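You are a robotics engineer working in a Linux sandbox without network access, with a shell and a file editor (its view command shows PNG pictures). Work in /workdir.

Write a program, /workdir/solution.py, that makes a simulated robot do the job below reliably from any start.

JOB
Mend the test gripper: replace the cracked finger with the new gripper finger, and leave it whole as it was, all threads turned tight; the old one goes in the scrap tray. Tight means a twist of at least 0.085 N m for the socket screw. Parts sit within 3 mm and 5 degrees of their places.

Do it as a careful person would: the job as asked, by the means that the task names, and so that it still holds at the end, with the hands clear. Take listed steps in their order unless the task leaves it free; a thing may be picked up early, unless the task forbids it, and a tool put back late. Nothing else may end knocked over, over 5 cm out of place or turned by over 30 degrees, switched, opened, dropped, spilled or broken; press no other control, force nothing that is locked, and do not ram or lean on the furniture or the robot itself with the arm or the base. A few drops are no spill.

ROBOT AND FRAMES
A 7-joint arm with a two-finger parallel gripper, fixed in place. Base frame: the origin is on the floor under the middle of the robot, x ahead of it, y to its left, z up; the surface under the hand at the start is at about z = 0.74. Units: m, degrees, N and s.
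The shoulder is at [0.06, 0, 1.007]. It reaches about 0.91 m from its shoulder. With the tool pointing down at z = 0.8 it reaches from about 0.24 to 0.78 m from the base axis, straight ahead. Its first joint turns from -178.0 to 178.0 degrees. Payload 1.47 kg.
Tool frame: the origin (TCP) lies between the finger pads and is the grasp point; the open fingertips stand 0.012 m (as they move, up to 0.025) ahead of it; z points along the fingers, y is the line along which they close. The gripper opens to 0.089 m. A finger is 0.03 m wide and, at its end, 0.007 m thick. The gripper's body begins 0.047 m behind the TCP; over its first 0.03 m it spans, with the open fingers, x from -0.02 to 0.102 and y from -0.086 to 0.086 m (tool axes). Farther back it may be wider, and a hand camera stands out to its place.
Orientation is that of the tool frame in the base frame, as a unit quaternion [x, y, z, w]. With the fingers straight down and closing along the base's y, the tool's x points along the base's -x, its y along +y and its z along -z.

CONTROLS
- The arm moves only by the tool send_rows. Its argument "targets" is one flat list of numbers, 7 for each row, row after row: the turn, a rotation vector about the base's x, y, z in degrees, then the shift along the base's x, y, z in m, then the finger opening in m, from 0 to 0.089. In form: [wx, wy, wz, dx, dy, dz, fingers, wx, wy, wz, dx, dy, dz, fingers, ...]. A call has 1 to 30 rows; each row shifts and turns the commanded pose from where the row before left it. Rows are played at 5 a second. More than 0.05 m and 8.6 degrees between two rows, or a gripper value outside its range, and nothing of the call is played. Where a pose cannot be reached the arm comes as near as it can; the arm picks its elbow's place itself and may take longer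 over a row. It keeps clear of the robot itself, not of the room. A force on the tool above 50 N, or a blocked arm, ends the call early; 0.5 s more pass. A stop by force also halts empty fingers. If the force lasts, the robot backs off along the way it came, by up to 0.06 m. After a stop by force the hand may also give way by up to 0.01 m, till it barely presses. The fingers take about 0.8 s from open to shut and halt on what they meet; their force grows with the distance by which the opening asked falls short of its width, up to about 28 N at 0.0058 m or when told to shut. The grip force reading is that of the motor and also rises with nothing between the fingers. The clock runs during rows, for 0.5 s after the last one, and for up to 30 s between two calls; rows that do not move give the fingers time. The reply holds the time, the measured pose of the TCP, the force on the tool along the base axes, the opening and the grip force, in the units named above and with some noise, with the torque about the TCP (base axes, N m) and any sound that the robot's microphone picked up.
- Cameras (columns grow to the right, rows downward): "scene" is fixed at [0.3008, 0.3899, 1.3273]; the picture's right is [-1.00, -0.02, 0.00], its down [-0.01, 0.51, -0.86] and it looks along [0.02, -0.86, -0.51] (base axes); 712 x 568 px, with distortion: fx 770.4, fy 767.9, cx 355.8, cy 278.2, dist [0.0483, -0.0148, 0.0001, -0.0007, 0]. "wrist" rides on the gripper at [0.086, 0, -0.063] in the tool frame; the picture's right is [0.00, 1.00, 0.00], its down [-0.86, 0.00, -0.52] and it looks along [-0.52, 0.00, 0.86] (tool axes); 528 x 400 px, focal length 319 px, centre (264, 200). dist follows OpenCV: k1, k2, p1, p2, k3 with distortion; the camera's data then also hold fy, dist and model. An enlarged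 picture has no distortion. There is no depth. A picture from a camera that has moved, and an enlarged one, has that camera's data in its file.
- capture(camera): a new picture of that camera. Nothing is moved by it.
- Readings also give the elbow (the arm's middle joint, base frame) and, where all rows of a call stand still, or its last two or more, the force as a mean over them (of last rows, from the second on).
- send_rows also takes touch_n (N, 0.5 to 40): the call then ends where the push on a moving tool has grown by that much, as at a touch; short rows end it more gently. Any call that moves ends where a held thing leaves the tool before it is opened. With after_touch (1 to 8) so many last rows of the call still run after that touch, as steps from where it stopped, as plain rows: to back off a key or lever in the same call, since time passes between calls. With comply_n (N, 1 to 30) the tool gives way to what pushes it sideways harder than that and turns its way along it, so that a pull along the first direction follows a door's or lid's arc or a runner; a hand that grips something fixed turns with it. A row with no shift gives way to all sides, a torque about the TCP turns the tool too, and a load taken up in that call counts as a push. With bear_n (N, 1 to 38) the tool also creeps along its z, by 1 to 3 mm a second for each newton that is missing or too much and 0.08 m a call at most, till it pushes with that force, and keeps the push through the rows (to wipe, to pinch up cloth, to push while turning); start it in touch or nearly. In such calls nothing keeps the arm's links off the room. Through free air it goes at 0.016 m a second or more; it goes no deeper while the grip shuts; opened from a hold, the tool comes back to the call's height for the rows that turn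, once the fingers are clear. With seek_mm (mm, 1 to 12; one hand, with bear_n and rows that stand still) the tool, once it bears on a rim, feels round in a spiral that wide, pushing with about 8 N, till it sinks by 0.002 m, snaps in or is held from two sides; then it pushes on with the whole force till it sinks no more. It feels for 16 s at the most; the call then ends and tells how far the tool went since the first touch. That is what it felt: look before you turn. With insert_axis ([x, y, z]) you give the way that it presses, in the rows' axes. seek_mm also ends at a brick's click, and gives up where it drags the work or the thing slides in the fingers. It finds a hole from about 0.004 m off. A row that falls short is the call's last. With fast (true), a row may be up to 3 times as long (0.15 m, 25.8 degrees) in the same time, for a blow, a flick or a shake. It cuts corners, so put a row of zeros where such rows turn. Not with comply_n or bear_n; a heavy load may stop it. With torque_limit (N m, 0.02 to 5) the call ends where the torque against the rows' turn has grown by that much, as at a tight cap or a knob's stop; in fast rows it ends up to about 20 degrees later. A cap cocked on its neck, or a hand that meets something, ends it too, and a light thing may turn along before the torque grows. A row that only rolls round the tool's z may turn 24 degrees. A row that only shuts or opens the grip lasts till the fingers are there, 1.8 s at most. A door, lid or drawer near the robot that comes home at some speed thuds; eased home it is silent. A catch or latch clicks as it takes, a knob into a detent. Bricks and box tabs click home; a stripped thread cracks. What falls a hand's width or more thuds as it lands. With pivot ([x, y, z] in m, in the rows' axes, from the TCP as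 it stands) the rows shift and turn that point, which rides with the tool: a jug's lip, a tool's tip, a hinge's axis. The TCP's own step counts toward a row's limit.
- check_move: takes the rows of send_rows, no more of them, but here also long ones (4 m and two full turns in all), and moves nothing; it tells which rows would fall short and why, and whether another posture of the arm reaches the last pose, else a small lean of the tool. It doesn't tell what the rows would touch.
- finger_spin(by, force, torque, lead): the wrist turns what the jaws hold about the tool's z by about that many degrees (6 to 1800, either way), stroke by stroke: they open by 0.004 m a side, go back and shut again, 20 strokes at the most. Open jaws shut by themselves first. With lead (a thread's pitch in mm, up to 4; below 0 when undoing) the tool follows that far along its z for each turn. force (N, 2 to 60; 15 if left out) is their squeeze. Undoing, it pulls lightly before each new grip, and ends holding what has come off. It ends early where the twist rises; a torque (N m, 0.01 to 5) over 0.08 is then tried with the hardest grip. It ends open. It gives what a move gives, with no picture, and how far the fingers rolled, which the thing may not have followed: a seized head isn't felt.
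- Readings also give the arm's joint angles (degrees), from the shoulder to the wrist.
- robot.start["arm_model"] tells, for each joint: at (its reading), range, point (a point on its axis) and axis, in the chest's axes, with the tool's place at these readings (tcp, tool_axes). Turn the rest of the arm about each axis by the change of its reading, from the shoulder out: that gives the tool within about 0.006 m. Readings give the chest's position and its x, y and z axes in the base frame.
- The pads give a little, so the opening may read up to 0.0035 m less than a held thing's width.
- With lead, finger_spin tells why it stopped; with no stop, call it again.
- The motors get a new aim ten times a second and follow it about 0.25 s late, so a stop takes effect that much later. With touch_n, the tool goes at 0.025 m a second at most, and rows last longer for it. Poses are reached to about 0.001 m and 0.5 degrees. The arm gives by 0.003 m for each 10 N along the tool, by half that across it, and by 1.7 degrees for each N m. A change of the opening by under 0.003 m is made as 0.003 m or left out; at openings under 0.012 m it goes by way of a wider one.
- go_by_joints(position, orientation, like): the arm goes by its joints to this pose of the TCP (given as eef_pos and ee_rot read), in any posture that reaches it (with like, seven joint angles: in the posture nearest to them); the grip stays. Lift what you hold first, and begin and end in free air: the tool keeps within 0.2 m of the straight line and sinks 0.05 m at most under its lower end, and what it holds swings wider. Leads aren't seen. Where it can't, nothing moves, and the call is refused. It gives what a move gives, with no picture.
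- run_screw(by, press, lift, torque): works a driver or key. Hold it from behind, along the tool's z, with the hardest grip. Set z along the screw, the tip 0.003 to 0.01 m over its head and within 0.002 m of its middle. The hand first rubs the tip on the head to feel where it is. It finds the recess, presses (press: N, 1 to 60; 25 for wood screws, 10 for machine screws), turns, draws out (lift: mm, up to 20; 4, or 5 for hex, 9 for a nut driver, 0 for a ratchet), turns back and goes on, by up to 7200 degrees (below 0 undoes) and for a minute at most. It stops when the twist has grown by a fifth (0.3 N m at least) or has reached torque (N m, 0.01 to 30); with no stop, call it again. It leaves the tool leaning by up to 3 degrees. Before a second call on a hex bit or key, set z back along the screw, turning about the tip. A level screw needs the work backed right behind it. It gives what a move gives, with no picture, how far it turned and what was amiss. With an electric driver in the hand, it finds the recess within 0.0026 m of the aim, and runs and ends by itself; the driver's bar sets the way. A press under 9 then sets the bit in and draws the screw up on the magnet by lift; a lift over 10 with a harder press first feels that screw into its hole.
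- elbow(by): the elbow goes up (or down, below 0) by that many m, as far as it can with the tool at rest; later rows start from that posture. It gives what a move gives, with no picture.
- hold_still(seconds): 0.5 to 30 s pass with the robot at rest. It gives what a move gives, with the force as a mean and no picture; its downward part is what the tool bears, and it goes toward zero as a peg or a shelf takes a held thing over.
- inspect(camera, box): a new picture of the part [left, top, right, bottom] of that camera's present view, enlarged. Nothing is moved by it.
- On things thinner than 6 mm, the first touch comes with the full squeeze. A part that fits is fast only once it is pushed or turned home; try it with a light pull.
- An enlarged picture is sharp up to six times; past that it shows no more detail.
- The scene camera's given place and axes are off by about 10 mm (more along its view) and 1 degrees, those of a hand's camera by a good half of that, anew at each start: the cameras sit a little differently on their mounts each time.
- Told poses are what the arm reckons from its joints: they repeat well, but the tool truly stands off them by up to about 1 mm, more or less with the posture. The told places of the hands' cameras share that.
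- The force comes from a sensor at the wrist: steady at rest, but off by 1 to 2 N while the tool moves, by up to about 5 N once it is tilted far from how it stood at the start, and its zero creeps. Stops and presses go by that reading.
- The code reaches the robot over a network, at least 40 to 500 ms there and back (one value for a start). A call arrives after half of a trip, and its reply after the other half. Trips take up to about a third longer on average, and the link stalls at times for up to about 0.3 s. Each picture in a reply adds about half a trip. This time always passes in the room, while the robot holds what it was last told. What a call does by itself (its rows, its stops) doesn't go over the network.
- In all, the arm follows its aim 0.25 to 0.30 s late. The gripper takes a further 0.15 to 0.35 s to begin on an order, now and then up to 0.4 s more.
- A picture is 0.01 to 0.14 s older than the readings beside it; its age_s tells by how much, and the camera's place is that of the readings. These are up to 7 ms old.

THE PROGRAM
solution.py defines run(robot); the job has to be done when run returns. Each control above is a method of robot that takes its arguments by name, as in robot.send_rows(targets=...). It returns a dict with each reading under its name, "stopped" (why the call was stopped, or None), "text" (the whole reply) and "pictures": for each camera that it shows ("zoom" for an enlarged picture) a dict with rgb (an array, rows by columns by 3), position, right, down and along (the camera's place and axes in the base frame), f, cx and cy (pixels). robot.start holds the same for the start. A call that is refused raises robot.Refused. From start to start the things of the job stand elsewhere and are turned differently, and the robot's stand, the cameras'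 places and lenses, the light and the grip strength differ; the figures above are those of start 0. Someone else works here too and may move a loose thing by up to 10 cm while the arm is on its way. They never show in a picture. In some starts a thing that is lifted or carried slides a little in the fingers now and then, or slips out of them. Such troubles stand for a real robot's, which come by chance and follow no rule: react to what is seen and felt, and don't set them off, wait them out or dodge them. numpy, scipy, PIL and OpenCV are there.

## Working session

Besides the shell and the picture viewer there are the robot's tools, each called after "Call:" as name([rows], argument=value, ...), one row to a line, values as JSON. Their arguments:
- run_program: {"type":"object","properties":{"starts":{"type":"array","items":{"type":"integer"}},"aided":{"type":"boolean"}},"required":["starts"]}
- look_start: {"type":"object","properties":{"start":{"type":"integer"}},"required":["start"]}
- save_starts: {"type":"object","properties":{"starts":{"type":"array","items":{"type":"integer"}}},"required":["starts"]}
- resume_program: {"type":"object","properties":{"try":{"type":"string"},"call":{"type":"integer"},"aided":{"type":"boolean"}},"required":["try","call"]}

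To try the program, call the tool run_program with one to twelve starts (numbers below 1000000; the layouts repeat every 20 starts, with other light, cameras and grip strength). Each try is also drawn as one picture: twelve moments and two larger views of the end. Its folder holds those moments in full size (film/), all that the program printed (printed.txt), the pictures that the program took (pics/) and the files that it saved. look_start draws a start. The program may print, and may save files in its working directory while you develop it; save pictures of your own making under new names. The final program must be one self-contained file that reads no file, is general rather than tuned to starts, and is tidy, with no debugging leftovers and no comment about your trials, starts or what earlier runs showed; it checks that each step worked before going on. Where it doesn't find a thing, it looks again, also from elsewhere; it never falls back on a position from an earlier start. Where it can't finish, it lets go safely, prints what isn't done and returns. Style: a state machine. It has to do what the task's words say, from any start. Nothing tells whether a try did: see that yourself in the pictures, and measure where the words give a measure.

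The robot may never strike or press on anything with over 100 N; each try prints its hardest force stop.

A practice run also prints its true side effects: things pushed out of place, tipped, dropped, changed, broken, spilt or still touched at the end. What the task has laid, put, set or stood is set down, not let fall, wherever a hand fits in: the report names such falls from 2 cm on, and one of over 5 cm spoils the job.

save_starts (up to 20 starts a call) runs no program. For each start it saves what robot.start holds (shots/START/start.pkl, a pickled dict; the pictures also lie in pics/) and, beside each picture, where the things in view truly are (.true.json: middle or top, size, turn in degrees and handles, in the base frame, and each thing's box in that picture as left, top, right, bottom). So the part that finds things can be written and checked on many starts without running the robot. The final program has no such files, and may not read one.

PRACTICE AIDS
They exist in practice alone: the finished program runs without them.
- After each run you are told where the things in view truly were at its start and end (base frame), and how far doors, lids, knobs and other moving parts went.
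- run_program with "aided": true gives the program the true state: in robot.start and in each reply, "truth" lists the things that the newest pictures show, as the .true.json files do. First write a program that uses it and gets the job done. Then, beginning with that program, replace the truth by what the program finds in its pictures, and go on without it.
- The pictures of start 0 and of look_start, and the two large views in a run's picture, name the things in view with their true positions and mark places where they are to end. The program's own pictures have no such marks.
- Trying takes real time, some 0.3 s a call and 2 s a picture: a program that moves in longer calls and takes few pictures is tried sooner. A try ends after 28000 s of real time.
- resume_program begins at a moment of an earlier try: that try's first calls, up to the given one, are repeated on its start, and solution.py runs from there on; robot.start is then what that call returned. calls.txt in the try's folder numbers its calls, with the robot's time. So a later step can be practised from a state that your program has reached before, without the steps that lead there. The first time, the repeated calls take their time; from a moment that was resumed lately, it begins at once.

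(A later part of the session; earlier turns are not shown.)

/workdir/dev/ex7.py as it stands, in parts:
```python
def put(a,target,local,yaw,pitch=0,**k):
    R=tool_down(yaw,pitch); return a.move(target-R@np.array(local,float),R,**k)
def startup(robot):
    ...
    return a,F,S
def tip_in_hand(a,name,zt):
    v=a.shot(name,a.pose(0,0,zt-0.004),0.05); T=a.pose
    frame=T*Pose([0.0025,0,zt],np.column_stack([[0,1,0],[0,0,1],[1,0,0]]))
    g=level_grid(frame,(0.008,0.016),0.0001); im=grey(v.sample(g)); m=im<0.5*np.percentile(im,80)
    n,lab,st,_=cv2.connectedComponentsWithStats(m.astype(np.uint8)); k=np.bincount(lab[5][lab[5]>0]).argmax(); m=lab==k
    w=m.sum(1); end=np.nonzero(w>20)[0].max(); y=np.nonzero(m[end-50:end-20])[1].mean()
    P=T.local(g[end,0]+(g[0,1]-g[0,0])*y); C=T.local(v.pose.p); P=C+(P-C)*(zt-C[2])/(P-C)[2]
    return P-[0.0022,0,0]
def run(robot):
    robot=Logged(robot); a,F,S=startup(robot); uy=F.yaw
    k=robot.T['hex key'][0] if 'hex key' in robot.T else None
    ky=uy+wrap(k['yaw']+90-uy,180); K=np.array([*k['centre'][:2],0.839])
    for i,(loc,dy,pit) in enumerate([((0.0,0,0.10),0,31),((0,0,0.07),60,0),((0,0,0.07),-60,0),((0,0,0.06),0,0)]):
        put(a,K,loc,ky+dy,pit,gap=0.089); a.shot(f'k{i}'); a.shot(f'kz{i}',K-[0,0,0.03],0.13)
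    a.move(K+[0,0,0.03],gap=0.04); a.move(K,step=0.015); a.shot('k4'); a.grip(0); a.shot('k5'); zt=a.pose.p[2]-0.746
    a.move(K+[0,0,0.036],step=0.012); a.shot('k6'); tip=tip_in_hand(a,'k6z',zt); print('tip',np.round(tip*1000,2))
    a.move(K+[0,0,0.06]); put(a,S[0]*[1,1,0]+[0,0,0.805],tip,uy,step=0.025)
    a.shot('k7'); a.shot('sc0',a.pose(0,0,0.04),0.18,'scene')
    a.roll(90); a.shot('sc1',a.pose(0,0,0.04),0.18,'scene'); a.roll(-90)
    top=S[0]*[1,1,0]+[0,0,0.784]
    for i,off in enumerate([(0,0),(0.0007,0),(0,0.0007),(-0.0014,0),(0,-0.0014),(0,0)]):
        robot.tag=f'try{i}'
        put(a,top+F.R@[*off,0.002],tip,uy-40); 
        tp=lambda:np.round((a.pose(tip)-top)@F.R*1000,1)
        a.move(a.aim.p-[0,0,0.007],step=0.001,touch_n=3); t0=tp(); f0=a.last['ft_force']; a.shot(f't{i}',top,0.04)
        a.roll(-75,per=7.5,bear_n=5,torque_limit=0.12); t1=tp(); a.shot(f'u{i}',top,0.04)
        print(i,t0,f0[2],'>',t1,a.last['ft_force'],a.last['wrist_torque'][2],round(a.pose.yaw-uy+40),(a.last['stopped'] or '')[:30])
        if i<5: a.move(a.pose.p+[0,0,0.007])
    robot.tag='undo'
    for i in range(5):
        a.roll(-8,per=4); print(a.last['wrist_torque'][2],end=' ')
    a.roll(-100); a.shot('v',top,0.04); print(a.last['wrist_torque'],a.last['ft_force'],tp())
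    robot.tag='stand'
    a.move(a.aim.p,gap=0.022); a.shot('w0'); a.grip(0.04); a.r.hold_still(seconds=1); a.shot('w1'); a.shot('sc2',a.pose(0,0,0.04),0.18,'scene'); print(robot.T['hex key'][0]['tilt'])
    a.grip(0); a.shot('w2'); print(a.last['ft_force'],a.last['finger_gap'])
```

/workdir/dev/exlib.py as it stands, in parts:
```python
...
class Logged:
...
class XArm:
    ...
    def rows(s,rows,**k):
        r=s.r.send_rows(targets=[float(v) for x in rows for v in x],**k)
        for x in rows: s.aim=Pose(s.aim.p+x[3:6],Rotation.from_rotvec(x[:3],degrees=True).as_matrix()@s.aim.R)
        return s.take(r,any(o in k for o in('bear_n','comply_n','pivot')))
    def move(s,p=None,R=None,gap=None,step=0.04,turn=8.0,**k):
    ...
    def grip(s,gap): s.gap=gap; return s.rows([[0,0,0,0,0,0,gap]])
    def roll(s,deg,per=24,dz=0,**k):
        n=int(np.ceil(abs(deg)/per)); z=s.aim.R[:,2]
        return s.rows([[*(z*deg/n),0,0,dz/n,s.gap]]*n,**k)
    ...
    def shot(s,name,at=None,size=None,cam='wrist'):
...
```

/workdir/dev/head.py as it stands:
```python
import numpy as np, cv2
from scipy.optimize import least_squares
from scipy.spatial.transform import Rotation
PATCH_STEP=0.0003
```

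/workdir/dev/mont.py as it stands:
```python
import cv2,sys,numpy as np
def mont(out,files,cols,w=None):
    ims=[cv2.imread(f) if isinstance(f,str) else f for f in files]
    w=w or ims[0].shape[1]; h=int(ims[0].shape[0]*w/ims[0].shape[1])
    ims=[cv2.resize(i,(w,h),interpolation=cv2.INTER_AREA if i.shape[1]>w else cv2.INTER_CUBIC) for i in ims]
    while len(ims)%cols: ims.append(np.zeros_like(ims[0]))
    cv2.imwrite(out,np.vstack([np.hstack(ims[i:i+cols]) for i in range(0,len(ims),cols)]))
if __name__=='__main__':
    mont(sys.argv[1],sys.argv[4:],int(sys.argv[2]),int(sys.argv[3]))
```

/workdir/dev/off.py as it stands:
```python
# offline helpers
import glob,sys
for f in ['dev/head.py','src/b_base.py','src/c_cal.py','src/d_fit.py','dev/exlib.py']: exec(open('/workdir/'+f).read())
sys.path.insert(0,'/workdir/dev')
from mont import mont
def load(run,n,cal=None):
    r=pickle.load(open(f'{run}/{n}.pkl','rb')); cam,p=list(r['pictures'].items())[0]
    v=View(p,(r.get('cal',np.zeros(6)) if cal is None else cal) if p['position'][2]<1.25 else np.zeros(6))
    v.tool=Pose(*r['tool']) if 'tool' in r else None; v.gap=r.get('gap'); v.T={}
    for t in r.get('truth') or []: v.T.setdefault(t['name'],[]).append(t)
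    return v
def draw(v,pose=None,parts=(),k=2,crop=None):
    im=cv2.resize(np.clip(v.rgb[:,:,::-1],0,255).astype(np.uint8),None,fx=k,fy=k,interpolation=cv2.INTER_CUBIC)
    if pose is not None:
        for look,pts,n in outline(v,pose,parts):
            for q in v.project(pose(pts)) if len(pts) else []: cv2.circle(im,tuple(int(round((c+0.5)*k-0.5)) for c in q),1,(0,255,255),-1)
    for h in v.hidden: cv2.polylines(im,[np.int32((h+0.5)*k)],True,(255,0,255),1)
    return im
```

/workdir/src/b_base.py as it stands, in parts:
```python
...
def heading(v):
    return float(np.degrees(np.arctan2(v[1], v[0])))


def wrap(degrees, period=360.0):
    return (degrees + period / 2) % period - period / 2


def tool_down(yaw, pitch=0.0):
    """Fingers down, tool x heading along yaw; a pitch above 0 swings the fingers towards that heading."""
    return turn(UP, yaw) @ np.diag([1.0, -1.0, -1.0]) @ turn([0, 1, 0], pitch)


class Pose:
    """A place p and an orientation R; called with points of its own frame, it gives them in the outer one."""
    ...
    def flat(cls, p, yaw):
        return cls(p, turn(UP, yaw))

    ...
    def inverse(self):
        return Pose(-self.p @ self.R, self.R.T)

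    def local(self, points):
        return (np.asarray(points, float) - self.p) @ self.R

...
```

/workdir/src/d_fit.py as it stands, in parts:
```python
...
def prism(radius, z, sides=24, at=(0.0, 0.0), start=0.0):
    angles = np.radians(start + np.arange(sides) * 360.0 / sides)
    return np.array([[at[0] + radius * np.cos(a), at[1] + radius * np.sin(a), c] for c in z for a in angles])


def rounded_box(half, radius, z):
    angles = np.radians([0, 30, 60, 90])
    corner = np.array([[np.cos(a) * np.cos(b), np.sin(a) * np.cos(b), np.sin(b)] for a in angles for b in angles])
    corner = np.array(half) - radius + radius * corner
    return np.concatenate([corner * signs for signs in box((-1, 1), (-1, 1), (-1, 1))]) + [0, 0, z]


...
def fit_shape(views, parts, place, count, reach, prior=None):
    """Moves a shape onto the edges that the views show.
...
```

```bash
cd /workdir; sed -i 's/angles = np.radians(\[0, 30, 60, 90\])/angles = np.radians([0, 45, 90])/' src/d_fit.py; cat > dev/t5.py <<'E'
exec(open('/workdir/dev/off.py').read())
def key(L=0.093): return [('red',rounded_box((0.028,0.008,0.009),0.004,0)),('dark',np.r_[prism(0.00289,(0,-L+0.0006),6,start=30),prism(0.0023,(-L,),6,start=30)]),(None,np.r_[prism(0.007,(-0.009,),12),prism(0.004,(-0.021,),12)])]
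ims=[]
flip=Pose([0,0,0],np.diag([1,-1,-1.]))
for run in ['runs/008_start18','runs/008_start8','runs/008_start13','runs/008_start16','runs/008_start0']:
    V=[load(run,n) for n in('kz0','kz1','kz2','kz3','k4')]
    t=V[0].T['hex key'][0]; P=Pose.flat(t['handles'][0],heading(V[4].tool.R[:,0]))
    P,q=fit_shape(V,key(0.06),P.nudged,6,0.003)
    k5=load(run,'k5'); I=k5.tool.inverse()*P
    print(run,'from block: centre',np.round(I.p*1000,2),'tip',np.round(I(0,0,-0.093)*1000,2),round(q,2))
    for names in(['k6'],['k7'],['k6','k6z'],['t0']):
        W=[load(run,n) for n in names]; T=W[0].tool; G=T*flip
        if names==['t0']:
            w=load(run,'k7'); w.pose=T*w.tool.inverse()*w.pose; W.append(w)
        Q,q=fit_shape(W,key(),G.nudged,6,0.003,lambda x:np.array([x[0]*0.3,x[2]*0.1,x[4]*1]))
        I=T.inverse()*Q; print('   ',names,np.round(I.p*1000,2),'tip',np.round(I(0,0,-0.093)*1000,2),round(q,2))
        if len(ims)<6 and names!=['k6']: ims.append(draw(W[-1 if names!=['t0'] else 0],Q,key()))
mont('dev/m.png',ims[:6],3,600)
E
python3 dev/t5.py
```

```text
runs/008_start18 from block: centre [-0.48  0.36  0.99] tip [ 2.46  0.34 93.94] 0.94
    ['k6'] [-1.11  0.05  1.93] tip [1.17e+00 4.00e-02 9.49e+01] 0.71
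    ['k7'] [-1.83 -0.21  2.63] tip [-1.01 -0.22 95.63] 0.84
    ['k6', 'k6z'] [-1.23  0.26  2.01] tip [ 1.3   0.37 94.98] 0.87
    ['t0'] [-0.94  0.19  1.74] tip [ 1.67  0.4  94.7 ] 0.73
runs/008_start8 from block: centre [-0.36  0.8  -0.25] tip [ 2.95  1.03 92.69] 0.9
    ['k6'] [-1.35 -0.53 -0.49] tip [-3.84 -0.53 92.48] 0.85
    ['k7'] [-1.31 -0.74  6.62] tip [-4.65 -0.84 99.56] 0.83
    ['k6', 'k6z'] [-2.63 -0.3   2.39] tip [ 2.21 -0.26 95.27] 0.92
    ['t0'] [-2.26 -0.42  8.33] tip [ -2.79  -0.4  101.33] 0.82
runs/008_start13 from block: centre [-1.55  0.01  0.37] tip [1.150e+00 4.000e-02 9.333e+01] 0.93
    ['k6'] [ 0.01 -0.3  -2.38] tip [ 0.57 -0.23 90.62] 0.74
    ['k7'] [ 0.28 -0.43 -2.  ] tip [ 0.36 -0.38 91.  ] 0.87
    ['k6', 'k6z'] [-1.92  0.07  0.36] tip [ 0.47  0.22 93.33] 0.83
    ['t0'] [-1.41 -0.06  0.47] tip [2.600e-01 8.000e-02 9.345e+01] 0.87
runs/008_start16 from block: centre [-1.53 -0.95  0.8 ] tip [ 1.28 -0.93 93.76] 0.95
    ['k6'] [-1.57 -0.25  1.44] tip [ 0.1  -0.3  94.43] 0.67
    ['k7'] [-2.52 -0.22  2.25] tip [-1.64 -0.27 95.25] 0.72
    ['k6', 'k6z'] [-1.68 -0.38  1.56] tip [-0.27 -0.55 94.55] 0.82
    ['t0'] [-3.01  0.09  2.71] tip [-2.91  0.32 95.71] 0.69
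runs/008_start0 from block: centre [-1.2   0.42  0.24] tip [ 1.64  0.2  93.2 ] 0.98
    ['k6'] [-1.92  0.05  1.1 ] tip [2.000e-01 2.000e-02 9.407e+01] 0.79
    ['k7'] [-1.72  0.38  0.9 ] tip [-1.72  0.34 93.9 ] 0.82
    ['k6', 'k6z'] [-2.88  0.17  2.45] tip [ 0.31  0.25 95.4 ] 0.9
    ['t0'] [-2.48  0.44  2.36] tip [ 0.19  0.4  95.32] 0.95
```

View /workdir/dev/m.png

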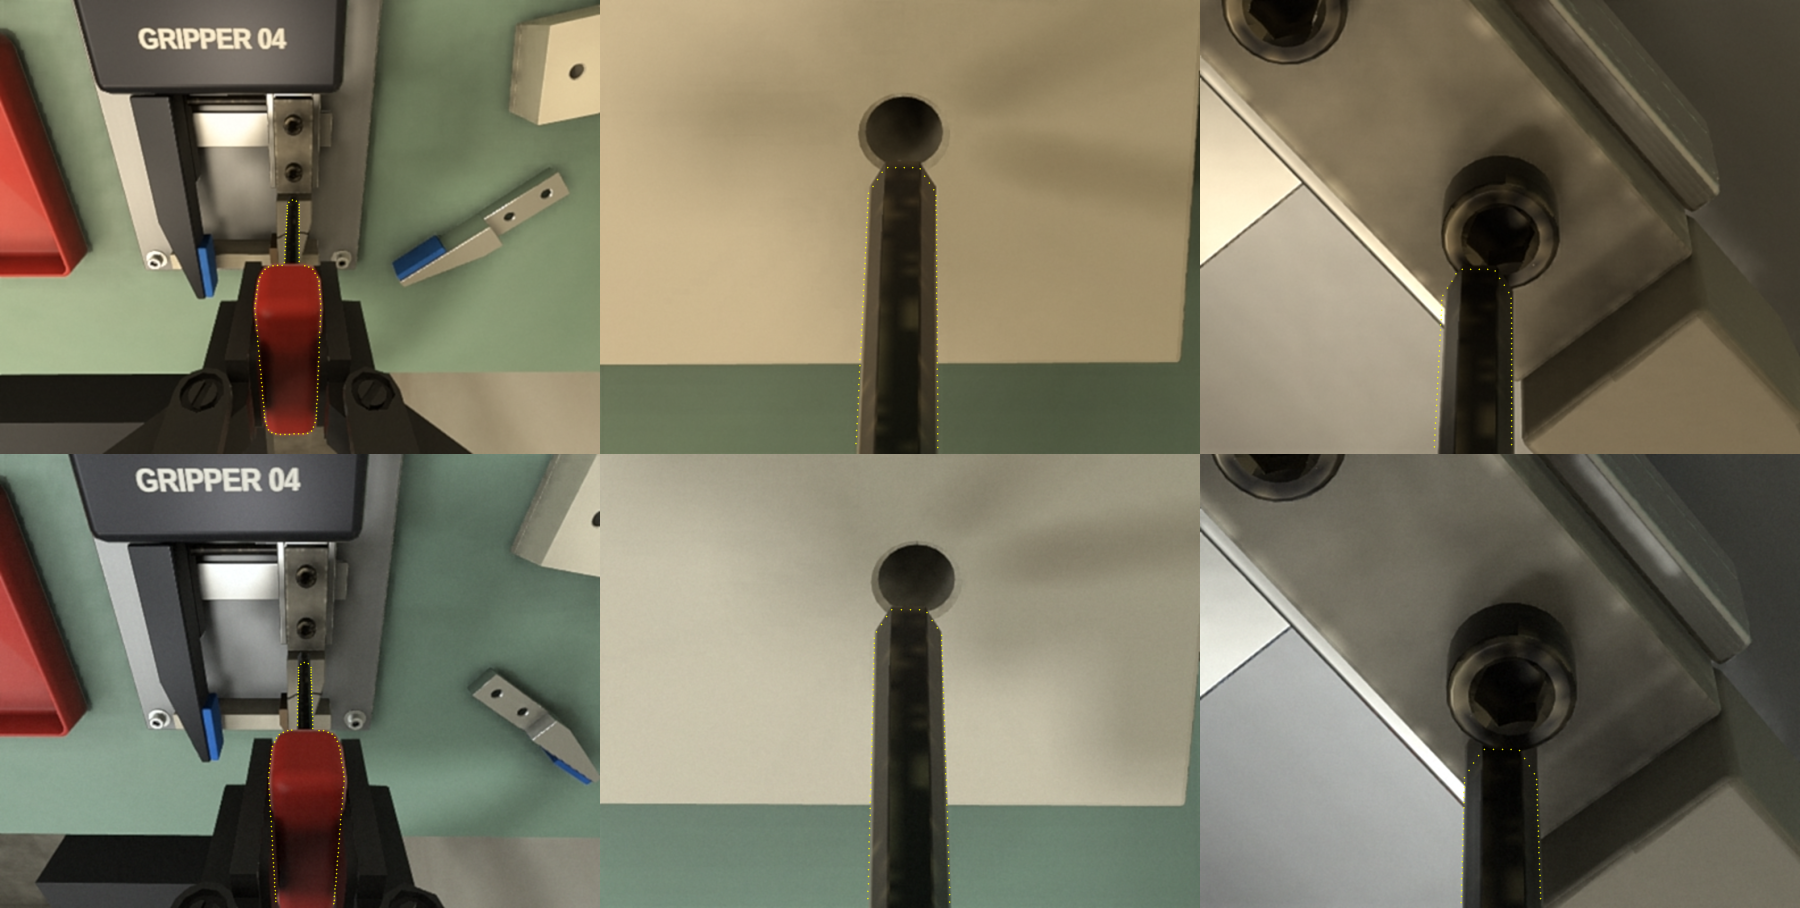

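```bash
cd /workdir; python3 - <<'E'
s=open('/workdir/dev/ex7.py').read()
head=s[:s.index('def tip_in_hand')]
open('/workdir/dev/exs.py','w').write(head+'''
KL=0.093
def key(L=KL): return [('red',rounded_box((0.028,0.008,0.009),0.004,0)),('dark',np.r_[prism(0.00289,(0,-L+0.0006),6,start=30),prism(0.0023,(-L,),6,start=30)]),(None,np.r_[prism(0.007,(-0.009,),12),prism(0.004,(-0.021,),12)])]
def key_in_hand(a,name,I):
    W=[a.shot(name),a.shot(name+'z',a.pose(I(0,0,-KL+0.006)),0.05)]; G=a.pose*I
    Q,q=fit_shape(W,key(),G.nudged,6,0.005,lambda x:np.array([x[0]*0.3,x[2]*0.1,x[4]*1]))
    return a.pose.inverse()*Q,a.pose.local(W[0].pose.p),q
def fetch_key(a,robot,uy):
    k=robot.T['hex key'][0]; ky=uy+wrap(k['yaw']+90-uy,180); K=np.array(k['handles'][0]); V=[]
    for i,(loc,dy,pit) in enumerate([((0,0,0.07),55,0),((0,0,0.06),0,0)]):
        put(a,K,loc,ky+dy,pit,gap=0.045); k=robot.T['hex key'][0]; K=np.array(k['handles'][0]); V.append(a.shot(f'kz{i}',K-[0,0,0.03],0.13))
    ky=uy+wrap(k['yaw']+90-uy,180)
    P,q=fit_shape(V,key(0.06),Pose.flat(K,ky).nudged,6,0.004); G=P*Pose([0,0,0],np.diag([1,-1,-1.]))
    a.move(G(0,0,-0.03),G.R); a.move(G.p,step=0.015); a.grip(0); I=a.pose.inverse()*P; a.home=a.pose
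    a.move(G.p+[0,0,0.03],step=0.012); a.move(G.p+[0,0,0.06],tool_down(ky)); J,C,q2=key_in_hand(a,'k6',I)
    print('tip',np.round(I(0,0,-KL)*1000,1),np.round(J(0,0,-KL)*1000,1),round(q,2),round(q2,2))
    return J,C
''')
open('/workdir/dev/ex8.py','w').write('''
def run(robot):
    robot=Logged(robot); a,F,S=startup(robot); uy=F.yaw
    J,C=fetch_key(a,robot,uy); tip=J(0,0,-KL)
    put(a,F(-0.03,-0.075,0.805),tip,uy,step=0.025); J,C,q=key_in_hand(a,'k7',J); tip=J(0,0,-KL)
    top=S[0]*[1,1,0]+[0,0,0.784]; tp=lambda:np.round((a.pose(tip)-top)@F.R*1000,1)
    put(a,top+F.R@[0,0.002,0.02],tip,uy-40);put(a,top+F.R@[0,0.002,0.004],tip,uy-40); a.move(a.aim.p-[0,0,0.01],step=0.002,touch_n=3)
    zt=a.pose.p[2]-0.784; t2=C+(tip-C)*(zt-C[2])/(tip-C)[2]; print('touch',np.round(tip*1000,1),np.round(t2*1000,1)); tip=t2; a.move(a.pose.p+[0,0,0.003])
    for i,off in enumerate([(0,0),(0.0007,0),(0,0.0007),(-0.0014,0),(0,-0.0014),(0,0)]):
        robot.tag=f'try{i}'
        put(a,top+F.R@[*off,0.002],tip,uy-40); 
        a.move(a.aim.p-[0,0,0.007],step=0.001,touch_n=3); t0=tp(); a.shot(f't{i}',top,0.04); t=a.last['t']
        a.roll(-75,per=7.5,bear_n=5,torque_limit=0.12); t1=tp(); a.shot(f'u{i}',top,0.04)
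        print(i,t0,'>',t1,a.last['ft_force'],a.last['wrist_torque'][2],round(a.pose.yaw-uy+40),(a.last['stopped'] or '')[:20],round(a.last['t']-t,1))
        if i<5: a.move(a.pose.p+[0,0,0.007])
    if tp()[2]>-1.5:
        t=a.last['t']; r=a.rows([[0,0,0,0,0,0,0]]*2,bear_n=8,seek_mm=2); print('seek',tp(),round(r['t']-t,1),r['stopped'])
    if tp()[2]>-1.5: return
    robot.tag='undo'
    for i in range(6):
        a.roll(-4,per=4); print(a.last['wrist_torque'][2],end=' ')
    a.roll(-80); a.shot('v',top,0.04); print(a.last['wrist_torque'],a.last['ft_force'],tp())
    robot.tag='stand'
    a.move(a.pose.p,gap=0.022); a.shot('w0'); print(robot.T['hex key'][0]['tilt']); a.grip(0.04); a.r.hold_still(seconds=1); a.shot('w1'); a.shot('sc2',a.pose(0,0,0.04),0.18,'scene'); print(robot.T['hex key'][0]['tilt'])
    a.grip(0); a.shot('w2'); print(a.last['ft_force'],a.last['finger_gap'])
''')
E
cat > dev/bx.sh <<'E'
cd /workdir; cat dev/head.py src/b_base.py src/c_cal.py src/d_fit.py dev/exlib.py dev/exs.py dev/$1.py > solution.py; python3 -m py_compile solution.py
E
sh dev/bx.sh ex8; python3 - <<'E'
import json
for l in open('/workdir/runs/008_start2/log.jsonl'):
    e=json.loads(l); r=e['reply']
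    k=[t for t in r.get('truth',[]) if t['name'] in('hex key','tool block')]
    if k and 'eef_pos' in r and e['n']>17: print(e['n'],r['t'],r['eef_pos'],r['finger_gap'],[(t['centre'],t['yaw']) for t in k])
E
```

```text
19 27.8 [0.3916, 0.2936, 0.8368] 0.0888 [([0.548, 0.235, 0.756], -14.0), ([0.572, 0.228, 0.797], -14.0)]
22 29.8 [0.3933, 0.2931, 0.8369] 0.0888 [([0.548, 0.235, 0.756], -14.0), ([0.572, 0.228, 0.797], -14.0)]
25 31.7 [0.3954, 0.2925, 0.8365] 0.0888 [([0.548, 0.235, 0.756], -14.0), ([0.572, 0.228, 0.797], -14.0)]
28 33.7 [0.3975, 0.2915, 0.8369] 0.0888 [([0.548, 0.235, 0.756], -14.0), ([0.572, 0.228, 0.797], -14.0)]
31 37.0 [0.5715, 0.2284, 0.8682] 0.04 [([0.606, 0.215, 0.797], -32.0), ([0.584, 0.234, 0.756], -39.0)]
32 38.2 [0.5767, 0.2299, 0.8597] 0.042 [([0.607, 0.217, 0.796], -28.0), ([0.584, 0.234, 0.756], -39.0)]
34 44.5 [0.5716, 0.2279, 0.8385] 0.036 [([0.592, 0.224, 0.797], -21.0), ([0.569, 0.241, 0.756], -37.0)]
36 46.6 [0.5717, 0.2283, 0.8747] 0.036 [([0.592, 0.224, 0.797], -21.0), ([0.569, 0.241, 0.756], -37.0)]
```

Call:
run_program(starts=[0,2,8,16,18,13], aided=true)

```text
start 0: the program ran to its end; ended at 120 s after 87 calls; force stops 0; side effects: gr key is still touched; picture: runs/009_start0/film.png
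truly, at the start (base frame, m): gripper finger middle [0.125, -0.36, 0.75], turned -2.0 degrees; socket screw middle [0.301, -0.462, 0.773], turned -135.0 degrees; socket screw middle [0.282, -0.443, 0.773], turned -135.0 degrees; cracked finger middle [0.267, -0.425, 0.778], turned -135.0 degrees; scrap top [0.421, -0.293, 0.744], turned -135.0 degrees; scrap tray middle [0.421, -0.293, 0.754], turned -135.0 degrees; leaflet middle [0.552, -0.541, 0.873], turned -131.0 degrees; plug-in relay middle [0.513, -0.152, 0.758], turned -135.0 degrees; plug-in relay middle [0.561, -0.2, 0.758], turned -135.0 degrees; hex key middle [0.206, -0.653, 0.797], turned -123.0 degrees; processor card middle [0.616, -0.265, 0.776], turned -135.0 degrees; motor driver middle [0.477, -0.074, 0.753], turned -135.0 degrees
truly, at the end (base frame, m): gripper finger middle [0.125, -0.36, 0.75], turned -2.0 degrees; socket screw middle [0.301, -0.462, 0.773], turned -135.0 degrees; socket screw middle [0.282, -0.443, 0.775], turned -26.0 degrees; cracked finger middle [0.267, -0.425, 0.778], turned -135.0 degrees; scrap top [0.421, -0.293, 0.744], turned -135.0 degrees; hex key middle [0.282, -0.443, 0.833], turned 4.0 degrees; tool block middle [0.222, -0.632, 0.756], turned -123.0 degrees; scrap tray middle [0.421, -0.293, 0.754], turned -135.0 degrees; leaflet middle [0.552, -0.541, 0.873], turned -131.0 degrees; plug-in relay middle [0.561, -0.2, 0.758], turned -135.0 degrees; plug-in relay middle [0.513, -0.152, 0.758], turned -135.0 degrees; processor card middle [0.616, -0.265, 0.776], turned -135.0 degrees; card stand middle [0.617, -0.267, 0.748], turned -135.0 degrees; motor driver middle [0.477, -0.074, 0.753], turned -135.0 degrees
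cal [-3.6  1.8 -1.3  4.9 -0.1  6.4] z 0.7925 worst 0.16
screw [-13.61   0.8  783.  ] 0.44
screw [ 12.38   0.79 783.  ] 0.43
tip [-0.  -0.1 93.7] [-1.4 -0.5 96.4] 0.95 0.79
touch [-0.9  0.  95.7] [-0.   0.1 94.2]
0 [-0.3 -0.2 -3.8] > [ 0.3 -0.4 -3.7] [-0.2, -0.2, 3.5] -0.01 75  3.2
1 [ 0.5  0.2 -3.6] > [ 0.9 -0.5 -3.6] [-0.9, 2.5, 5.9] -0.01 75  3.2
2 [0.2 1.8 0.1] > [1.2 1.5 0.3] [-0.4, 0.5, 4.3] -0.01 75  3.2
3 [-2.6 -0.5  0.2] > [ 0.3  0.3 -1.9] [2.0, -1.9, 0.6] -0.01 75  3.2
4 [ 1.6 -2.   0.4] > [ 3.3 -1.4  0.6] [0.8, 0.3, 3.9] -0.01 75  3.3
5 [ 0.   0.3 -1.8] > [ 0.9 -0.1 -3. ] [-0.7, 2.0, 5.3] -0.01 75  3.2
-0.01 -0.01 -0.02 -0.01 -0.02 -0.01 [0.09, 0.09, -0.02] [-0.4, 1.1, 4.4] [ 1.   0.7 -2.7]
1
1
[0.3, -0.2, -0.1] 0.0157

start 2: the program ran to its end; ended at 123 s after 87 calls; force stops 0; side effects: none; picture: runs/009_start2/film.png
truly, at the start (base frame, m): gripper finger middle [0.43, 0.16, 0.75], turned 113.0 degrees; socket screw middle [0.426, 0.336, 0.773], turned -45.0 degrees; socket screw middle [0.408, 0.317, 0.773], turned -45.0 degrees; cracked finger middle [0.389, 0.302, 0.778], turned -45.0 degrees; scrap top [0.258, 0.456, 0.744], turned -45.0 degrees; hex key middle [0.572, 0.228, 0.797], turned -14.0 degrees; tool block middle [0.548, 0.235, 0.756], turned -14.0 degrees; scrap tray middle [0.258, 0.456, 0.754], turned -45.0 degrees
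truly, at the end (base frame, m): gripper finger middle [0.43, 0.16, 0.75], turned 113.0 degrees; socket screw middle [0.426, 0.336, 0.773], turned -45.0 degrees; socket screw middle [0.408, 0.317, 0.773], turned -45.0 degrees; cracked finger middle [0.389, 0.302, 0.778], turned -45.0 degrees; scrap top [0.258, 0.456, 0.744], turned -45.0 degrees; tool block middle [0.586, 0.225, 0.756], turned -18.0 degrees; hex key middle [0.613, 0.215, 0.797], turned -13.0 degrees; scrap tray middle [0.258, 0.456, 0.754], turned -45.0 degrees; leaflet middle [0.618, 0.587, 0.873], turned -44.0 degrees; plug-in relay middle [0.165, 0.596, 0.758], turned -45.0 degrees; plug-in relay middle [0.117, 0.548, 0.758], turned -45.0 degrees; processor card middle [0.229, 0.651, 0.776], turned -45.0 degrees; card stand middle [0.231, 0.653, 0.748], turned -45.0 degrees; motor driver middle [0.039, 0.513, 0.753], turned -45.0 degrees
cal [-3.2 14.3  6.2 -3.   1.  -0.4] z 0.7918 worst 0.16
screw [-1.293e+01 -1.300e-01  7.830e+02] 0.49
screw [ 1.279e+01 -1.500e-01  7.830e+02] 0.47
tip [-49.2  -1.6  79.7] [-48.8   0.2  76.4] 0.0 0.14
touch [-20.2 -17.   89.4] [-15.9 -16.5  83.2]
0 [-0.1  0.4 -5.7] > [-20.8 -18.4 -25.3] [0.0, 0.1, 0.5] 0.0 75  3.2
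1 [ 1.2  0.7 -5.9] > [-19.9 -17.6 -25.7] [0.0, 0.2, 0.4] -0.01 75  3.3
2 [-0.1 -0.  -4.8] > [-20.4 -18.  -25.8] [0.0, -0.1, 0.3] 0.0 75  3.2
3 [-2.3  0.1 -4.3] > [-22.1 -18.6 -25. ] [-0.6, -0.4, 0.1] 0.01 75  3.2
4 [-0.2 -1.4 -4.8] > [-20.7 -19.1 -25.4] [0.0, 0.2, 0.1] -0.01 75  3.4
5 [-0.4  0.2 -5.9] > [-20.8 -18.5 -27. ] [-0.1, -0.3, 0.0] -0.01 75  3.2
0.0 -0.01 0.0 -0.01 0.0 0.0 [-0.02, -0.07, 0.0] [-0.5, 0.2, -0.1] [  3.5 -46.1 -25.8]
5
5
[-0.3, 0.1, 0.0] 0.0

start 8: the program ran to its end; ended at 98 s after 87 calls; force stops 0; side effects: gr key is still touched; picture: runs/009_start8/film.png
truly, at the start (base frame, m): gripper finger middle [0.373, -0.229, 0.75], turned -35.0 degrees; socket screw middle [0.489, -0.064, 0.773], turned -90.0 degrees; socket screw middle [0.463, -0.064, 0.773], turned -90.0 degrees; cracked finger middle [0.439, -0.061, 0.778], turned -90.0 degrees; scrap top [0.455, 0.14, 0.744], turned -90.0 degrees; hex key middle [0.499, -0.257, 0.797], turned -100.0 degrees; tool block middle [0.505, -0.232, 0.756], turned -100.0 degrees; scrap tray middle [0.455, 0.14, 0.754], turned -90.0 degrees
truly, at the end (base frame, m): gripper finger middle [0.373, -0.229, 0.75], turned -35.0 degrees; socket screw middle [0.489, -0.064, 0.773], turned -90.0 degrees; socket screw middle [0.463, -0.064, 0.775], turned 17.0 degrees; cracked finger middle [0.439, -0.061, 0.778], turned -90.0 degrees; scrap top [0.455, 0.14, 0.744], turned -90.0 degrees; hex key middle [0.463, -0.064, 0.833], turned 49.0 degrees; tool block middle [0.506, -0.233, 0.756], turned -100.0 degrees; scrap tray middle [0.455, 0.14, 0.754], turned -90.0 degrees; leaflet middle [0.779, -0.094, 0.873], turned -89.0 degrees; plug-in relay middle [0.488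, 0.305, 0.758], turned -90.0 degrees; processor card middle [0.572, 0.298, 0.776], turned -90.0 degrees; card stand middle [0.575, 0.298, 0.748], turned -90.0 degrees
cal [ -6.9 -11.1  -0.2  -0.4  -0.4  12.8] z 0.7933 worst 0.19
screw [-1.207e+01 -3.200e-01  7.830e+02] 0.44
screw [ 1.398e+01 -3.800e-01  7.830e+02] 0.46
tip [ 1.1  0.1 92.8] [ 1.7 -0.2 90.4] 0.99 0.52
touch [ 0.9 -0.8 92.9] [ 0.6 -0.8 93.4]
0 [-0.7  0.8 -1.8] > [-1.2  0.1 -3.5] [-0.9, -0.7, 4.1] -0.02 75  2.8
1 [-0.5  0.7 -3.5] > [-0.6  0.4 -3.4] [-1.6, 0.6, 4.7] 0.01 75  2.7
2 [-0.   0.5 -0.9] > [-0.7  0.7 -3.1] [-1.1, -1.3, 5.3] 0.0 75  2.8
3 [-1.6  0.   0.5] > [-1.1  0.5 -2.9] [1.1, -0.2, 3.8] -0.02 75  2.8
4 [-0.3 -1.6  0.9] > [-0.9  0.8 -1.3] [1.5, 1.5, 0.7] -0.01 75  2.7
5 [ 0.   0.9 -2.8] > [-0.7  0.6 -2.7] [-0.5, -0.1, 3.4] -0.01 75  2.7
-0.01 0.0 -0.02 -0.02 0.0 -0.01 [0.06, -0.18, 0.0] [0.6, 0.1, 3.0] [-0.6 -0.5 -2.4]
2
7
[0.1, 0.4, 0.0] 0.0156

start 16: the program ran to its end; ended at 119 s after 72 calls; force stops 0; side effects: gr key is still touched; picture: runs/009_start16/film.png
truly, at the start (base frame, m): gripper finger middle [0.412, -0.358, 0.75], turned 2.0 degrees; socket screw middle [0.489, -0.164, 0.773], turned -90.0 degrees; socket screw middle [0.463, -0.164, 0.773], turned -90.0 degrees; cracked finger middle [0.439, -0.161, 0.778], turned -90.0 degrees; scrap top [0.455, 0.04, 0.744], turned -90.0 degrees; plug-in relay middle [0.42, 0.205, 0.758], turned -90.0 degrees; plug-in relay middle [0.488, 0.205, 0.758], turned -90.0 degrees; processor card middle [0.572, 0.198, 0.776], turned -90.0 degrees; motor driver middle [0.34, 0.235, 0.753], turned -90.0 degrees; motor driver middle [0.34, 0.305, 0.755], turned -90.0 degrees; scrap tray middle [0.455,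 0.04, 0.754], turned -90.0 degrees; card stand middle [0.575, 0.198, 0.748], turned -90.0 degrees; motor driver middle [0.34, 0.375, 0.753], turned -90.0 degrees; motor driver middle [0.34, 0.445, 0.755], turned -90.0 degrees
truly, at the end (base frame, m): gripper finger middle [0.412, -0.358, 0.75], turned 2.0 degrees; socket screw middle [0.489, -0.164, 0.773], turned -90.0 degrees; socket screw middle [0.463, -0.164, 0.774], turned -95.0 degrees; cracked finger middle [0.439, -0.161, 0.778], turned -90.0 degrees; scrap top [0.455, 0.04, 0.744], turned -90.0 degrees; hex key middle [0.462, -0.164, 0.832], turned -56.0 degrees; tool block middle [0.56, -0.327, 0.756], turned -95.0 degrees; scrap tray middle [0.455, 0.04, 0.754], turned -90.0 degrees; leaflet middle [0.765, -0.062, 0.873], turned -84.0 degrees; plug-in relay middle [0.488, 0.205, 0.758], turned -90.0 degrees; plug-in relay middle [0.42, 0.205, 0.758], turned -90.0 degrees; processor card middle [0.572, 0.198, 0.776], turned -90.0 degrees; card stand middle [0.575, 0.198, 0.748], turned -90.0 degrees
cal [-9.1  7.   4.9 -4.3 -1.8 -5.1] z 0.792 worst 0.2
screw [-1.335e+01  4.100e-01  7.830e+02] 0.49
screw [1.254e+01 3.300e-01 7.830e+02] 0.48
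tip [ 0.9 -0.2 93.1] [-4.900e+00  1.000e-01  1.039e+02] 0.95 0.88
touch [  0.9  -0.6 102.8] [  1.3  -0.6 102. ]
0 [-0.3 -0.2 -2.2] > [-0.3  0.1 -3.8] [-2.3, -1.1, 6.5] 0.0 75  3.2
1 [ 0.7 -0.2 -1.7] > [ 0.2  0.3 -1.7] [-1.1, -0.6, 4.0] -0.02 75  3.2
2 [ 0.7 -0.2  0.8] > [-0.5  0.9 -1.7] [-0.4, -1.9, 4.5] 0.01 75  3.2
3 [-0.6 -1.1  2.1] > [-0.   0.6 -0.4] [0.4, -0.1, -0.2] 0.0 75  3.2
4 [ 1.1 -1.4  1.2] > [ 1.8 -0.1  1. ] [-0.7, 2.1, 7.1] -0.01 75  3.2
5 [ 1.  -0.9  1.2] > [0.6 0.4 1.1] [0.4, 0.9, 4.8] 0.0 75  3.2
seek [-0.2  0.1 -0.3] 17.4 None

start 18: the program ran to its end; ended at 109 s after 72 calls; force stops 0; side effects: gr key is still touched; picture: runs/009_start18/film.png
truly, at the start (base frame, m): gripper finger middle [0.404, -0.292, 0.75], turned -139.0 degrees; socket screw middle [0.489, -0.164, 0.773], turned -90.0 degrees; socket screw middle [0.463, -0.164, 0.773], turned -90.0 degrees; cracked finger middle [0.439, -0.161, 0.778], turned -90.0 degrees; scrap top [0.455, 0.04, 0.744], turned -90.0 degrees; hex key middle [0.524, -0.367, 0.797], turned -78.0 degrees; tool block middle [0.521, -0.341, 0.756], turned -78.0 degrees; leaflet middle [0.751, -0.103, 0.873], turned -100.0 degrees; scrap tray middle [0.455, 0.04, 0.754], turned -90.0 degrees
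truly, at the end (base frame, m): gripper finger middle [0.404, -0.292, 0.75], turned -139.0 degrees; socket screw middle [0.489, -0.164, 0.773], turned -90.0 degrees; socket screw middle [0.463, -0.164, 0.774], turned -113.0 degrees; cracked finger middle [0.439, -0.161, 0.778], turned -90.0 degrees; scrap top [0.455, 0.04, 0.744], turned -90.0 degrees; hex key middle [0.462, -0.163, 0.835], turned -56.0 degrees; tool block middle [0.521, -0.341, 0.756], turned -78.0 degrees; scrap tray middle [0.455, 0.04, 0.754], turned -90.0 degrees; leaflet middle [0.751, -0.103, 0.873], turned -100.0 degrees; plug-in relay middle [0.488, 0.205, 0.758], turned -90.0 degrees; plug-in relay middle [0.42, 0.205, 0.758], turned -90.0 degrees; processor card middle [0.572, 0.198, 0.776], turned -90.0 degrees; card stand middle [0.575, 0.198, 0.748], turned -90.0 degrees; motor driver middle [0.34, 0.235, 0.753], turned -90.0 degrees
cal [ 1.3  6.6  0.4  2.6  5.2 -3.8] z 0.7921 worst 0.16
screw [-1.252e+01 -3.400e-01  7.830e+02] 0.45
screw [ 1.343e+01 -2.800e-01  7.830e+02] 0.46
tip [-0.2  0.2 93.5] [-0.8  0.4 92.9] 0.99 0.84
touch [ 0.3  0.5 93.2] [ 0.4  0.5 93.1]
0 [-0.8 -0.7 -1.6] > [ 0.6  0.1 -3.5] [-0.8, -0.7, 4.6] -0.01 75  2.9
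1 [-0.4 -0.5 -1.9] > [ 0.4 -0.1 -3.2] [-1.4, -0.8, 4.8] -0.01 75  3.0
2 [-0.4 -0.3 -3. ] > [ 0.5  0.1 -3.3] [-0.9, 0.7, 5.3] 0.0 75  3.0
3 [-1.3  0.4  1.5] > [-0.6 -0.5  1.2] [0.2, -0.1, 4.2] -0.01 75  2.9
4 [-0.5 -0.   1.4] > [ 0.2 -0.1  1.4] [-1.2, -0.4, 5.0] 0.01 75  2.9
5 [ 1.3 -0.9  5.2] > [1.8 0.1 5.3] [0.0, -1.0, 4.3] -0.01 75  3.0
seek [-0.3  0.1  3.6] 17.1 None

start 13: the program ran to its end; ended at 116 s after 87 calls; force stops 0; side effects: gr key is still touched; picture: runs/009_start13/film.png
truly, at the start (base frame, m): gripper finger middle [0.316, 0.329, 0.75], turned 6.0 degrees; socket screw middle [0.214, 0.489, 0.773], turned 0.0 degrees; socket screw middle [0.214, 0.463, 0.773], turned 0.0 degrees; cracked finger middle [0.212, 0.439, 0.778], turned 0.0 degrees; scrap top [0.01, 0.455, 0.744], turned 0.0 degrees; hex key middle [0.392, 0.576, 0.797], turned 5.0 degrees; tool block middle [0.366, 0.576, 0.756], turned 5.0 degrees
truly, at the end (base frame, m): gripper finger middle [0.316, 0.329, 0.75], turned 6.0 degrees; socket screw middle [0.214, 0.489, 0.773], turned 0.0 degrees; socket screw middle [0.214, 0.463, 0.775], turned 103.0 degrees; cracked finger middle [0.212, 0.439, 0.778], turned 0.0 degrees; scrap top [0.01, 0.455, 0.744], turned 0.0 degrees; hex key middle [0.214, 0.463, 0.833], turned 139.0 degrees; tool block middle [0.366, 0.576, 0.756], turned 4.0 degrees; scrap tray middle [0.01, 0.455, 0.754], turned 0.0 degrees; leaflet middle [0.27, 0.762, 0.873], turned -6.0 degrees; processor card middle [-0.148, 0.573, 0.776], turned 0.0 degrees
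cal [ 0.4 -7.5 -7.5  0.5  5.2 10.7] z 0.7919 worst 0.12
screw [-1.307e+01  7.200e-01  7.830e+02] 0.5
screw [1.281e+01 7.400e-01 7.830e+02] 0.51
tip [-0.   1.3 92.8] [-1.4 -1.5 93.6] 0.94 0.83
touch [-1.2 -0.2 93.9] [-0.6 -0.2 92.6]
0 [ 0.1 -0.1 -1.7] > [-0.3 -0.  -3.4] [-0.6, -0.3, 4.6] -0.01 75  3.0
1 [ 0.4  0.2 -1.2] > [ 0.9 -0.2 -3.4] [-1.3, -2.5, 4.5] -0.01 75  3.0
2 [-0.3  1.3  0.5] > [ 0.4  0.4 -3.2] [-0.2, 0.2, 4.1] -0.01 75  3.3
3 [-1.  -0.   0.5] > [ 0.4  0.2 -3.1] [-1.2, 2.0, 3.7] 0.0 75  3.0
4 [-2.2 -1.7  0.6] > [-0.2 -3.1  1. ] [-0.1, 1.0, 4.8] -0.02 75  3.0
5 [ 0.3 -0.1 -1.2] > [ 0.3  0.2 -2.7] [0.1, -1.6, 4.3] -0.02 75  3.1
-0.01 -0.01 -0.01 -0.01 -0.01 -0.01 [-0.15, -0.04, -0.01] [0.2, -1.5, 5.0] [ 0.3  0.5 -2.6]
3
3
[0.1, 0.1, 0.4] 0.0157
```

```bash
cd /workdir; cat > dev/lg.py <<'E'
import json,sys,numpy as np
from scipy.spatial.transform import Rotation as Rot
run=sys.argv[1]; a,b=int(sys.argv[2]),int(sys.argv[3]); names=sys.argv[4:] 
for l in open(f'/workdir/runs/{run}/log.jsonl'):
    e=json.loads(l); r=e['reply']
    if not a<=e['n']<=b or 'eef_pos' not in r: continue
    R=Rot.from_quat(r['ee_rot']).as_matrix(); p=np.array(r['eef_pos'])
    opt={k:v for k,v in e['args'].items() if k not in('targets','position','orientation','like')}
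    s=f"{e['n']} {e['tag'][:12]} t{r['t']} r{len(e['args'].get('targets',[]))//7} {' '.join(f'{k[:4]}={v}' for k,v in opt.items())} p{np.round(p*1000,1).tolist()} y{np.degrees(np.arctan2(R[1,0],R[0,0])):.0f} F{r['ft_force']} T{r['wrist_torque']} g{r['finger_gap']*1000:.1f}"
    for t in r.get('truth',[]):
        for n in names:
            if n=='q': continue
            if n.lstrip('@') in t['name']:
                c=np.array(t['centre']); s+=f" |{t['name'][:5]} {np.round(((c-p)@R if n[0]=='@' else c)*1000).astype(int).tolist()} y{t['yaw']:.0f} t{t['tilt']}"
    if 'q' in names: s+=' q'+str(r['joint angles'])
    odd=[x for x in r['text'].split('\n') if not x.startswith(('t:','eef_pos','ee_rot','ft_force','mean force','wrist_torque','finger_gap','grip_force','joint angles','elbow','joints allow','chest'))]
    print(s,' '.join(odd)[:int(__import__('os').environ.get('W',90))])
E
W=300 python3 dev/lg.py 008_start2 15 32 q; python3 dev/lg.py 009_start18 36 72 @key
```

```text
15  t21.9 r7  p[429.7, 387.3, 892.6] y-40 F[-0.3, 0.0, -0.1] T[-0.02, -0.04, 0.0] g88.8 q[68.1, 18.2, -23.9, 108.0, 8.6, 55.6, 80.4] 
17  t26.1 r12  p[388.2, 296.9, 836.1] y45 F[-0.6, 0.0, 0.3] T[-0.01, -0.06, -0.04] g88.8 q[49.6, 1.5, -17.7, 155.4, -42.8, -10.1, 31.1] 
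19  t27.8 r6  p[391.6, 293.6, 836.8] y46 F[-0.5, -0.4, 0.3] T[0.02, -0.06, -0.01] g88.8 q[45.2, 1.9, -15.3, 154.4, -49.6, -10.3, 35.6] out of reach, approached as far as the arm can: row 1 (row 1: the arm can't take that pose from this posture; short by 0.032 m and 4.0 degrees)
22  t29.8 r12  p[393.3, 293.1, 836.9] y47 F[-0.5, -0.4, 0.2] T[0.04, -0.06, -0.02] g88.8 q[44.4, 2.0, -14.8, 154.1, -50.7, -10.4, 35.4] out of reach, approached as far as the arm can: row 1 (row 1: the arm can't take that pose from this posture; short by 0.015 m and 7.0 degrees)
25  t31.7 r6  p[395.4, 292.5, 836.5] y47 F[-0.6, -0.2, 0.3] T[0.0, -0.06, -0.03] g88.8 q[44.0, 2.2, -14.6, 153.8, -50.8, -10.2, 35.9] out of reach, approached as far as the arm can: row 1 (row 1: the arm can't take that pose from this posture; short by 0.031 m and 7.0 degrees)
28  t33.7 r6  p[397.5, 291.5, 836.9] y47 F[-0.7, -0.5, 0.3] T[0.04, -0.07, -0.02] g88.8 q[39.1, 2.6, -10.5, 152.8, -55.1, -9.9, 39.0] out of reach, approached as far as the arm can: row 1 (row 1: the arm can't take that pose from this posture; short by 0.03 m and 7.0 degrees)
31  t37.0 r5  p[571.5, 228.4, 868.2] y47 F[-0.8, 0.0, 0.6] T[-0.02, -0.08, -0.05] g40.0 q[-44.5, 31.4, 63.4, 128.5, -50.9, 13.5, 9.1] 
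32  t38.2 r2  p[576.7, 229.9, 859.7] y49 F[-5.0, -3.5, 35.0] T[-0.65, -0.93, -0.34] g42.0 q[-37.2, 28.9, 54.7, 128.2, -56.0, 8.1, 14.7] 
36  t44.2 r1  p[463.4, -161.3, 880.0] y-40 F[0.1, -0.1, 0.0] T[0.01, 0.0, 0.01] g15.6 |hex k [-1, 0, 42] y-130 t0 
37 try0 t45.2 r1  p[464.0, -163.6, 878.8] y-40 F[0.8, 0.4, 0.0] T[-0.04, 0.13, 0.0] g15.6 |hex k [0, -1, 42] y-130 t0 
38 try0 t47.3 r8 touc=3 p[463.0, -164.1, 875.5] y-40 F[0.1, -0.1, -0.1] T[-0.03, 0.08, 0.01] g15.6 |hex k [0, 0, 42] y-130 t0 stopped in row 7: the force on the tool changed by as much as was asked; the commanded pos
40 try0 t50.2 r10 bear=5 torq=0.12 p[464.1, -164.1, 873.6] y35 F[-0.8, -0.7, 4.6] T[-0.03, 0.15, -0.01] g15.6 |hex k [-1, -1, 43] y-55 t0 
42 try0 t51.3 r1  p[463.9, -163.9, 878.0] y35 F[0.4, 0.1, -0.2] T[-0.01, 0.06, 0.0] g15.6 |hex k [-1, 0, 42] y-55 t0 
43 try1 t54.0 r10  p[463.8, -164.2, 878.3] y-40 F[0.2, 0.3, -0.3] T[-0.05, 0.02, 0.0] g15.6 |hex k [0, 0, 42] y-130 t0 
44 try1 t55.6 r8 touc=3 p[463.2, -164.3, 875.2] y-40 F[0.1, -0.6, -0.2] T[-0.05, 0.06, 0.0] g15.6 |hex k [0, 0, 42] y-130 t0 stopped in row 5: the force on the tool changed by as much as was asked; the commanded pos
46 try1 t58.6 r10 bear=5 torq=0.12 p[463.7, -164.9, 873.9] y35 F[-1.4, -0.8, 4.8] T[-0.02, 0.13, -0.01] g15.6 |hex k [0, -1, 42] y-55 t1 
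48 try1 t59.7 r1  p[463.7, -163.3, 878.0] y35 F[0.4, 0.0, -0.3] T[0.0, 0.05, 0.0] g15.6 |hex k [-1, 0, 42] y-55 t1 
49 try2 t62.4 r10  p[463.5, -163.9, 879.6] y-40 F[0.5, 0.4, 0.1] T[-0.05, 0.07, 0.0] g15.6 |hex k [-1, 0, 43] y-130 t0 
50 try2 t64.9 r8 touc=3 p[463.3, -163.9, 874.1] y-40 F[0.6, -0.9, 0.7] T[-0.01, 0.01, 0.01] g15.6 |hex k [0, 0, 42] y-130 t0 stopped in row 8: the force on the tool changed by as much as was asked; the commanded pos
52 try2 t67.9 r10 bear=5 torq=0.12 p[463.9, -163.9, 873.8] y35 F[-0.9, 0.7, 5.3] T[0.02, 0.16, 0.0] g15.6 |hex k [-1, 0, 42] y-55 t0 
54 try2 t69.0 r1  p[463.8, -163.6, 878.4] y35 F[0.4, 0.1, -0.6] T[0.0, 0.06, 0.0] g15.6 |hex k [-1, 0, 42] y-55 t0 
55 try3 t71.8 r10  p[462.3, -162.9, 878.7] y-40 F[1.2, 1.0, 0.0] T[0.15, -0.04, 0.01] g15.6 |hex k [1, -1, 47] y-130 t1 
56 try3 t72.9 r8 touc=3 p[462.2, -163.1, 878.6] y-40 F[1.2, 0.7, 0.5] T[0.03, 0.02, 0.0] g15.6 |hex k [0, 0, 47] y-130 t1 stopped in row 3: the force on the tool changed by as much as was asked; the commanded pos
58 try3 t75.8 r10 bear=5 torq=0.12 p[462.0, -164.4, 878.3] y35 F[0.2, -0.1, 4.2] T[0.01, 0.01, -0.01] g15.6 |hex k [0, -1, 46] y-55 t1 
60 try3 t76.9 r1  p[461.4, -163.4, 882.7] y35 F[0.3, 0.0, -0.2] T[0.0, 0.03, 0.0] g15.6 |hex k [1, 0, 47] y-55 t1 
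61 try4 t79.6 r10  p[463.1, -164.2, 878.6] y-40 F[-2.8, 2.4, 3.6] T[0.17, 0.36, 0.01] g15.6 |hex k [0, 0, 47] y-130 t0 
62 try4 t81.2 r8 touc=3 p[463.6, -164.6, 878.5] y-40 F[0.1, 0.2, 0.4] T[0.03, 0.12, 0.01] g15.6 |hex k [0, 0, 47] y-130 t0 stopped in row 4: the force on the tool changed by as much as was asked; the commanded pos
64 try4 t84.1 r10 bear=5 torq=0.12 p[463.1, -165.6, 878.5] y35 F[-1.2, -0.4, 5.0] T[-0.04, 0.24, 0.01] g15.6 |hex k [0, 0, 47] y-55 t1 
66 try4 t85.3 r1  p[463.8, -164.4, 882.9] y35 F[0.1, -0.3, -0.2] T[0.05, 0.01, 0.01] g15.6 |hex k [1, 0, 46] y-55 t1 
67 try5 t88.0 r10  p[464.0, -164.2, 882.2] y-40 F[-0.5, 1.3, 7.0] T[0.18, 0.08, 0.02] g15.6 |hex k [0, 0, 46] y-130 t1 
68 try5 t89.0 r8 touc=3 p[464.2, -164.4, 882.3] y-40 F[0.0, 0.0, 0.7] T[0.01, 0.03, 0.0] g15.6 |hex k [0, -1, 46] y-130 t1 stopped in row 2: the force on the tool changed by as much as was asked; the commanded pos
70 try5 t92.0 r10 bear=5 torq=0.12 p[464.2, -163.8, 882.4] y35 F[0.0, -1.0, 4.3] T[-0.07, 0.08, -0.01] g15.6 |hex k [0, 0, 46] y-55 t1 
72 try5 t109.1 r2 bear=8 seek=2 p[461.9, -163.3, 880.7] y34 F[1.7, -0.5, 8.9] T[-0.05, -0.07, 0.0] g15.6 |hex k [0, -1, 46] y-56 t1 the tool went since the first touch: [-0.0022, 0.0007, -0.0016]
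```

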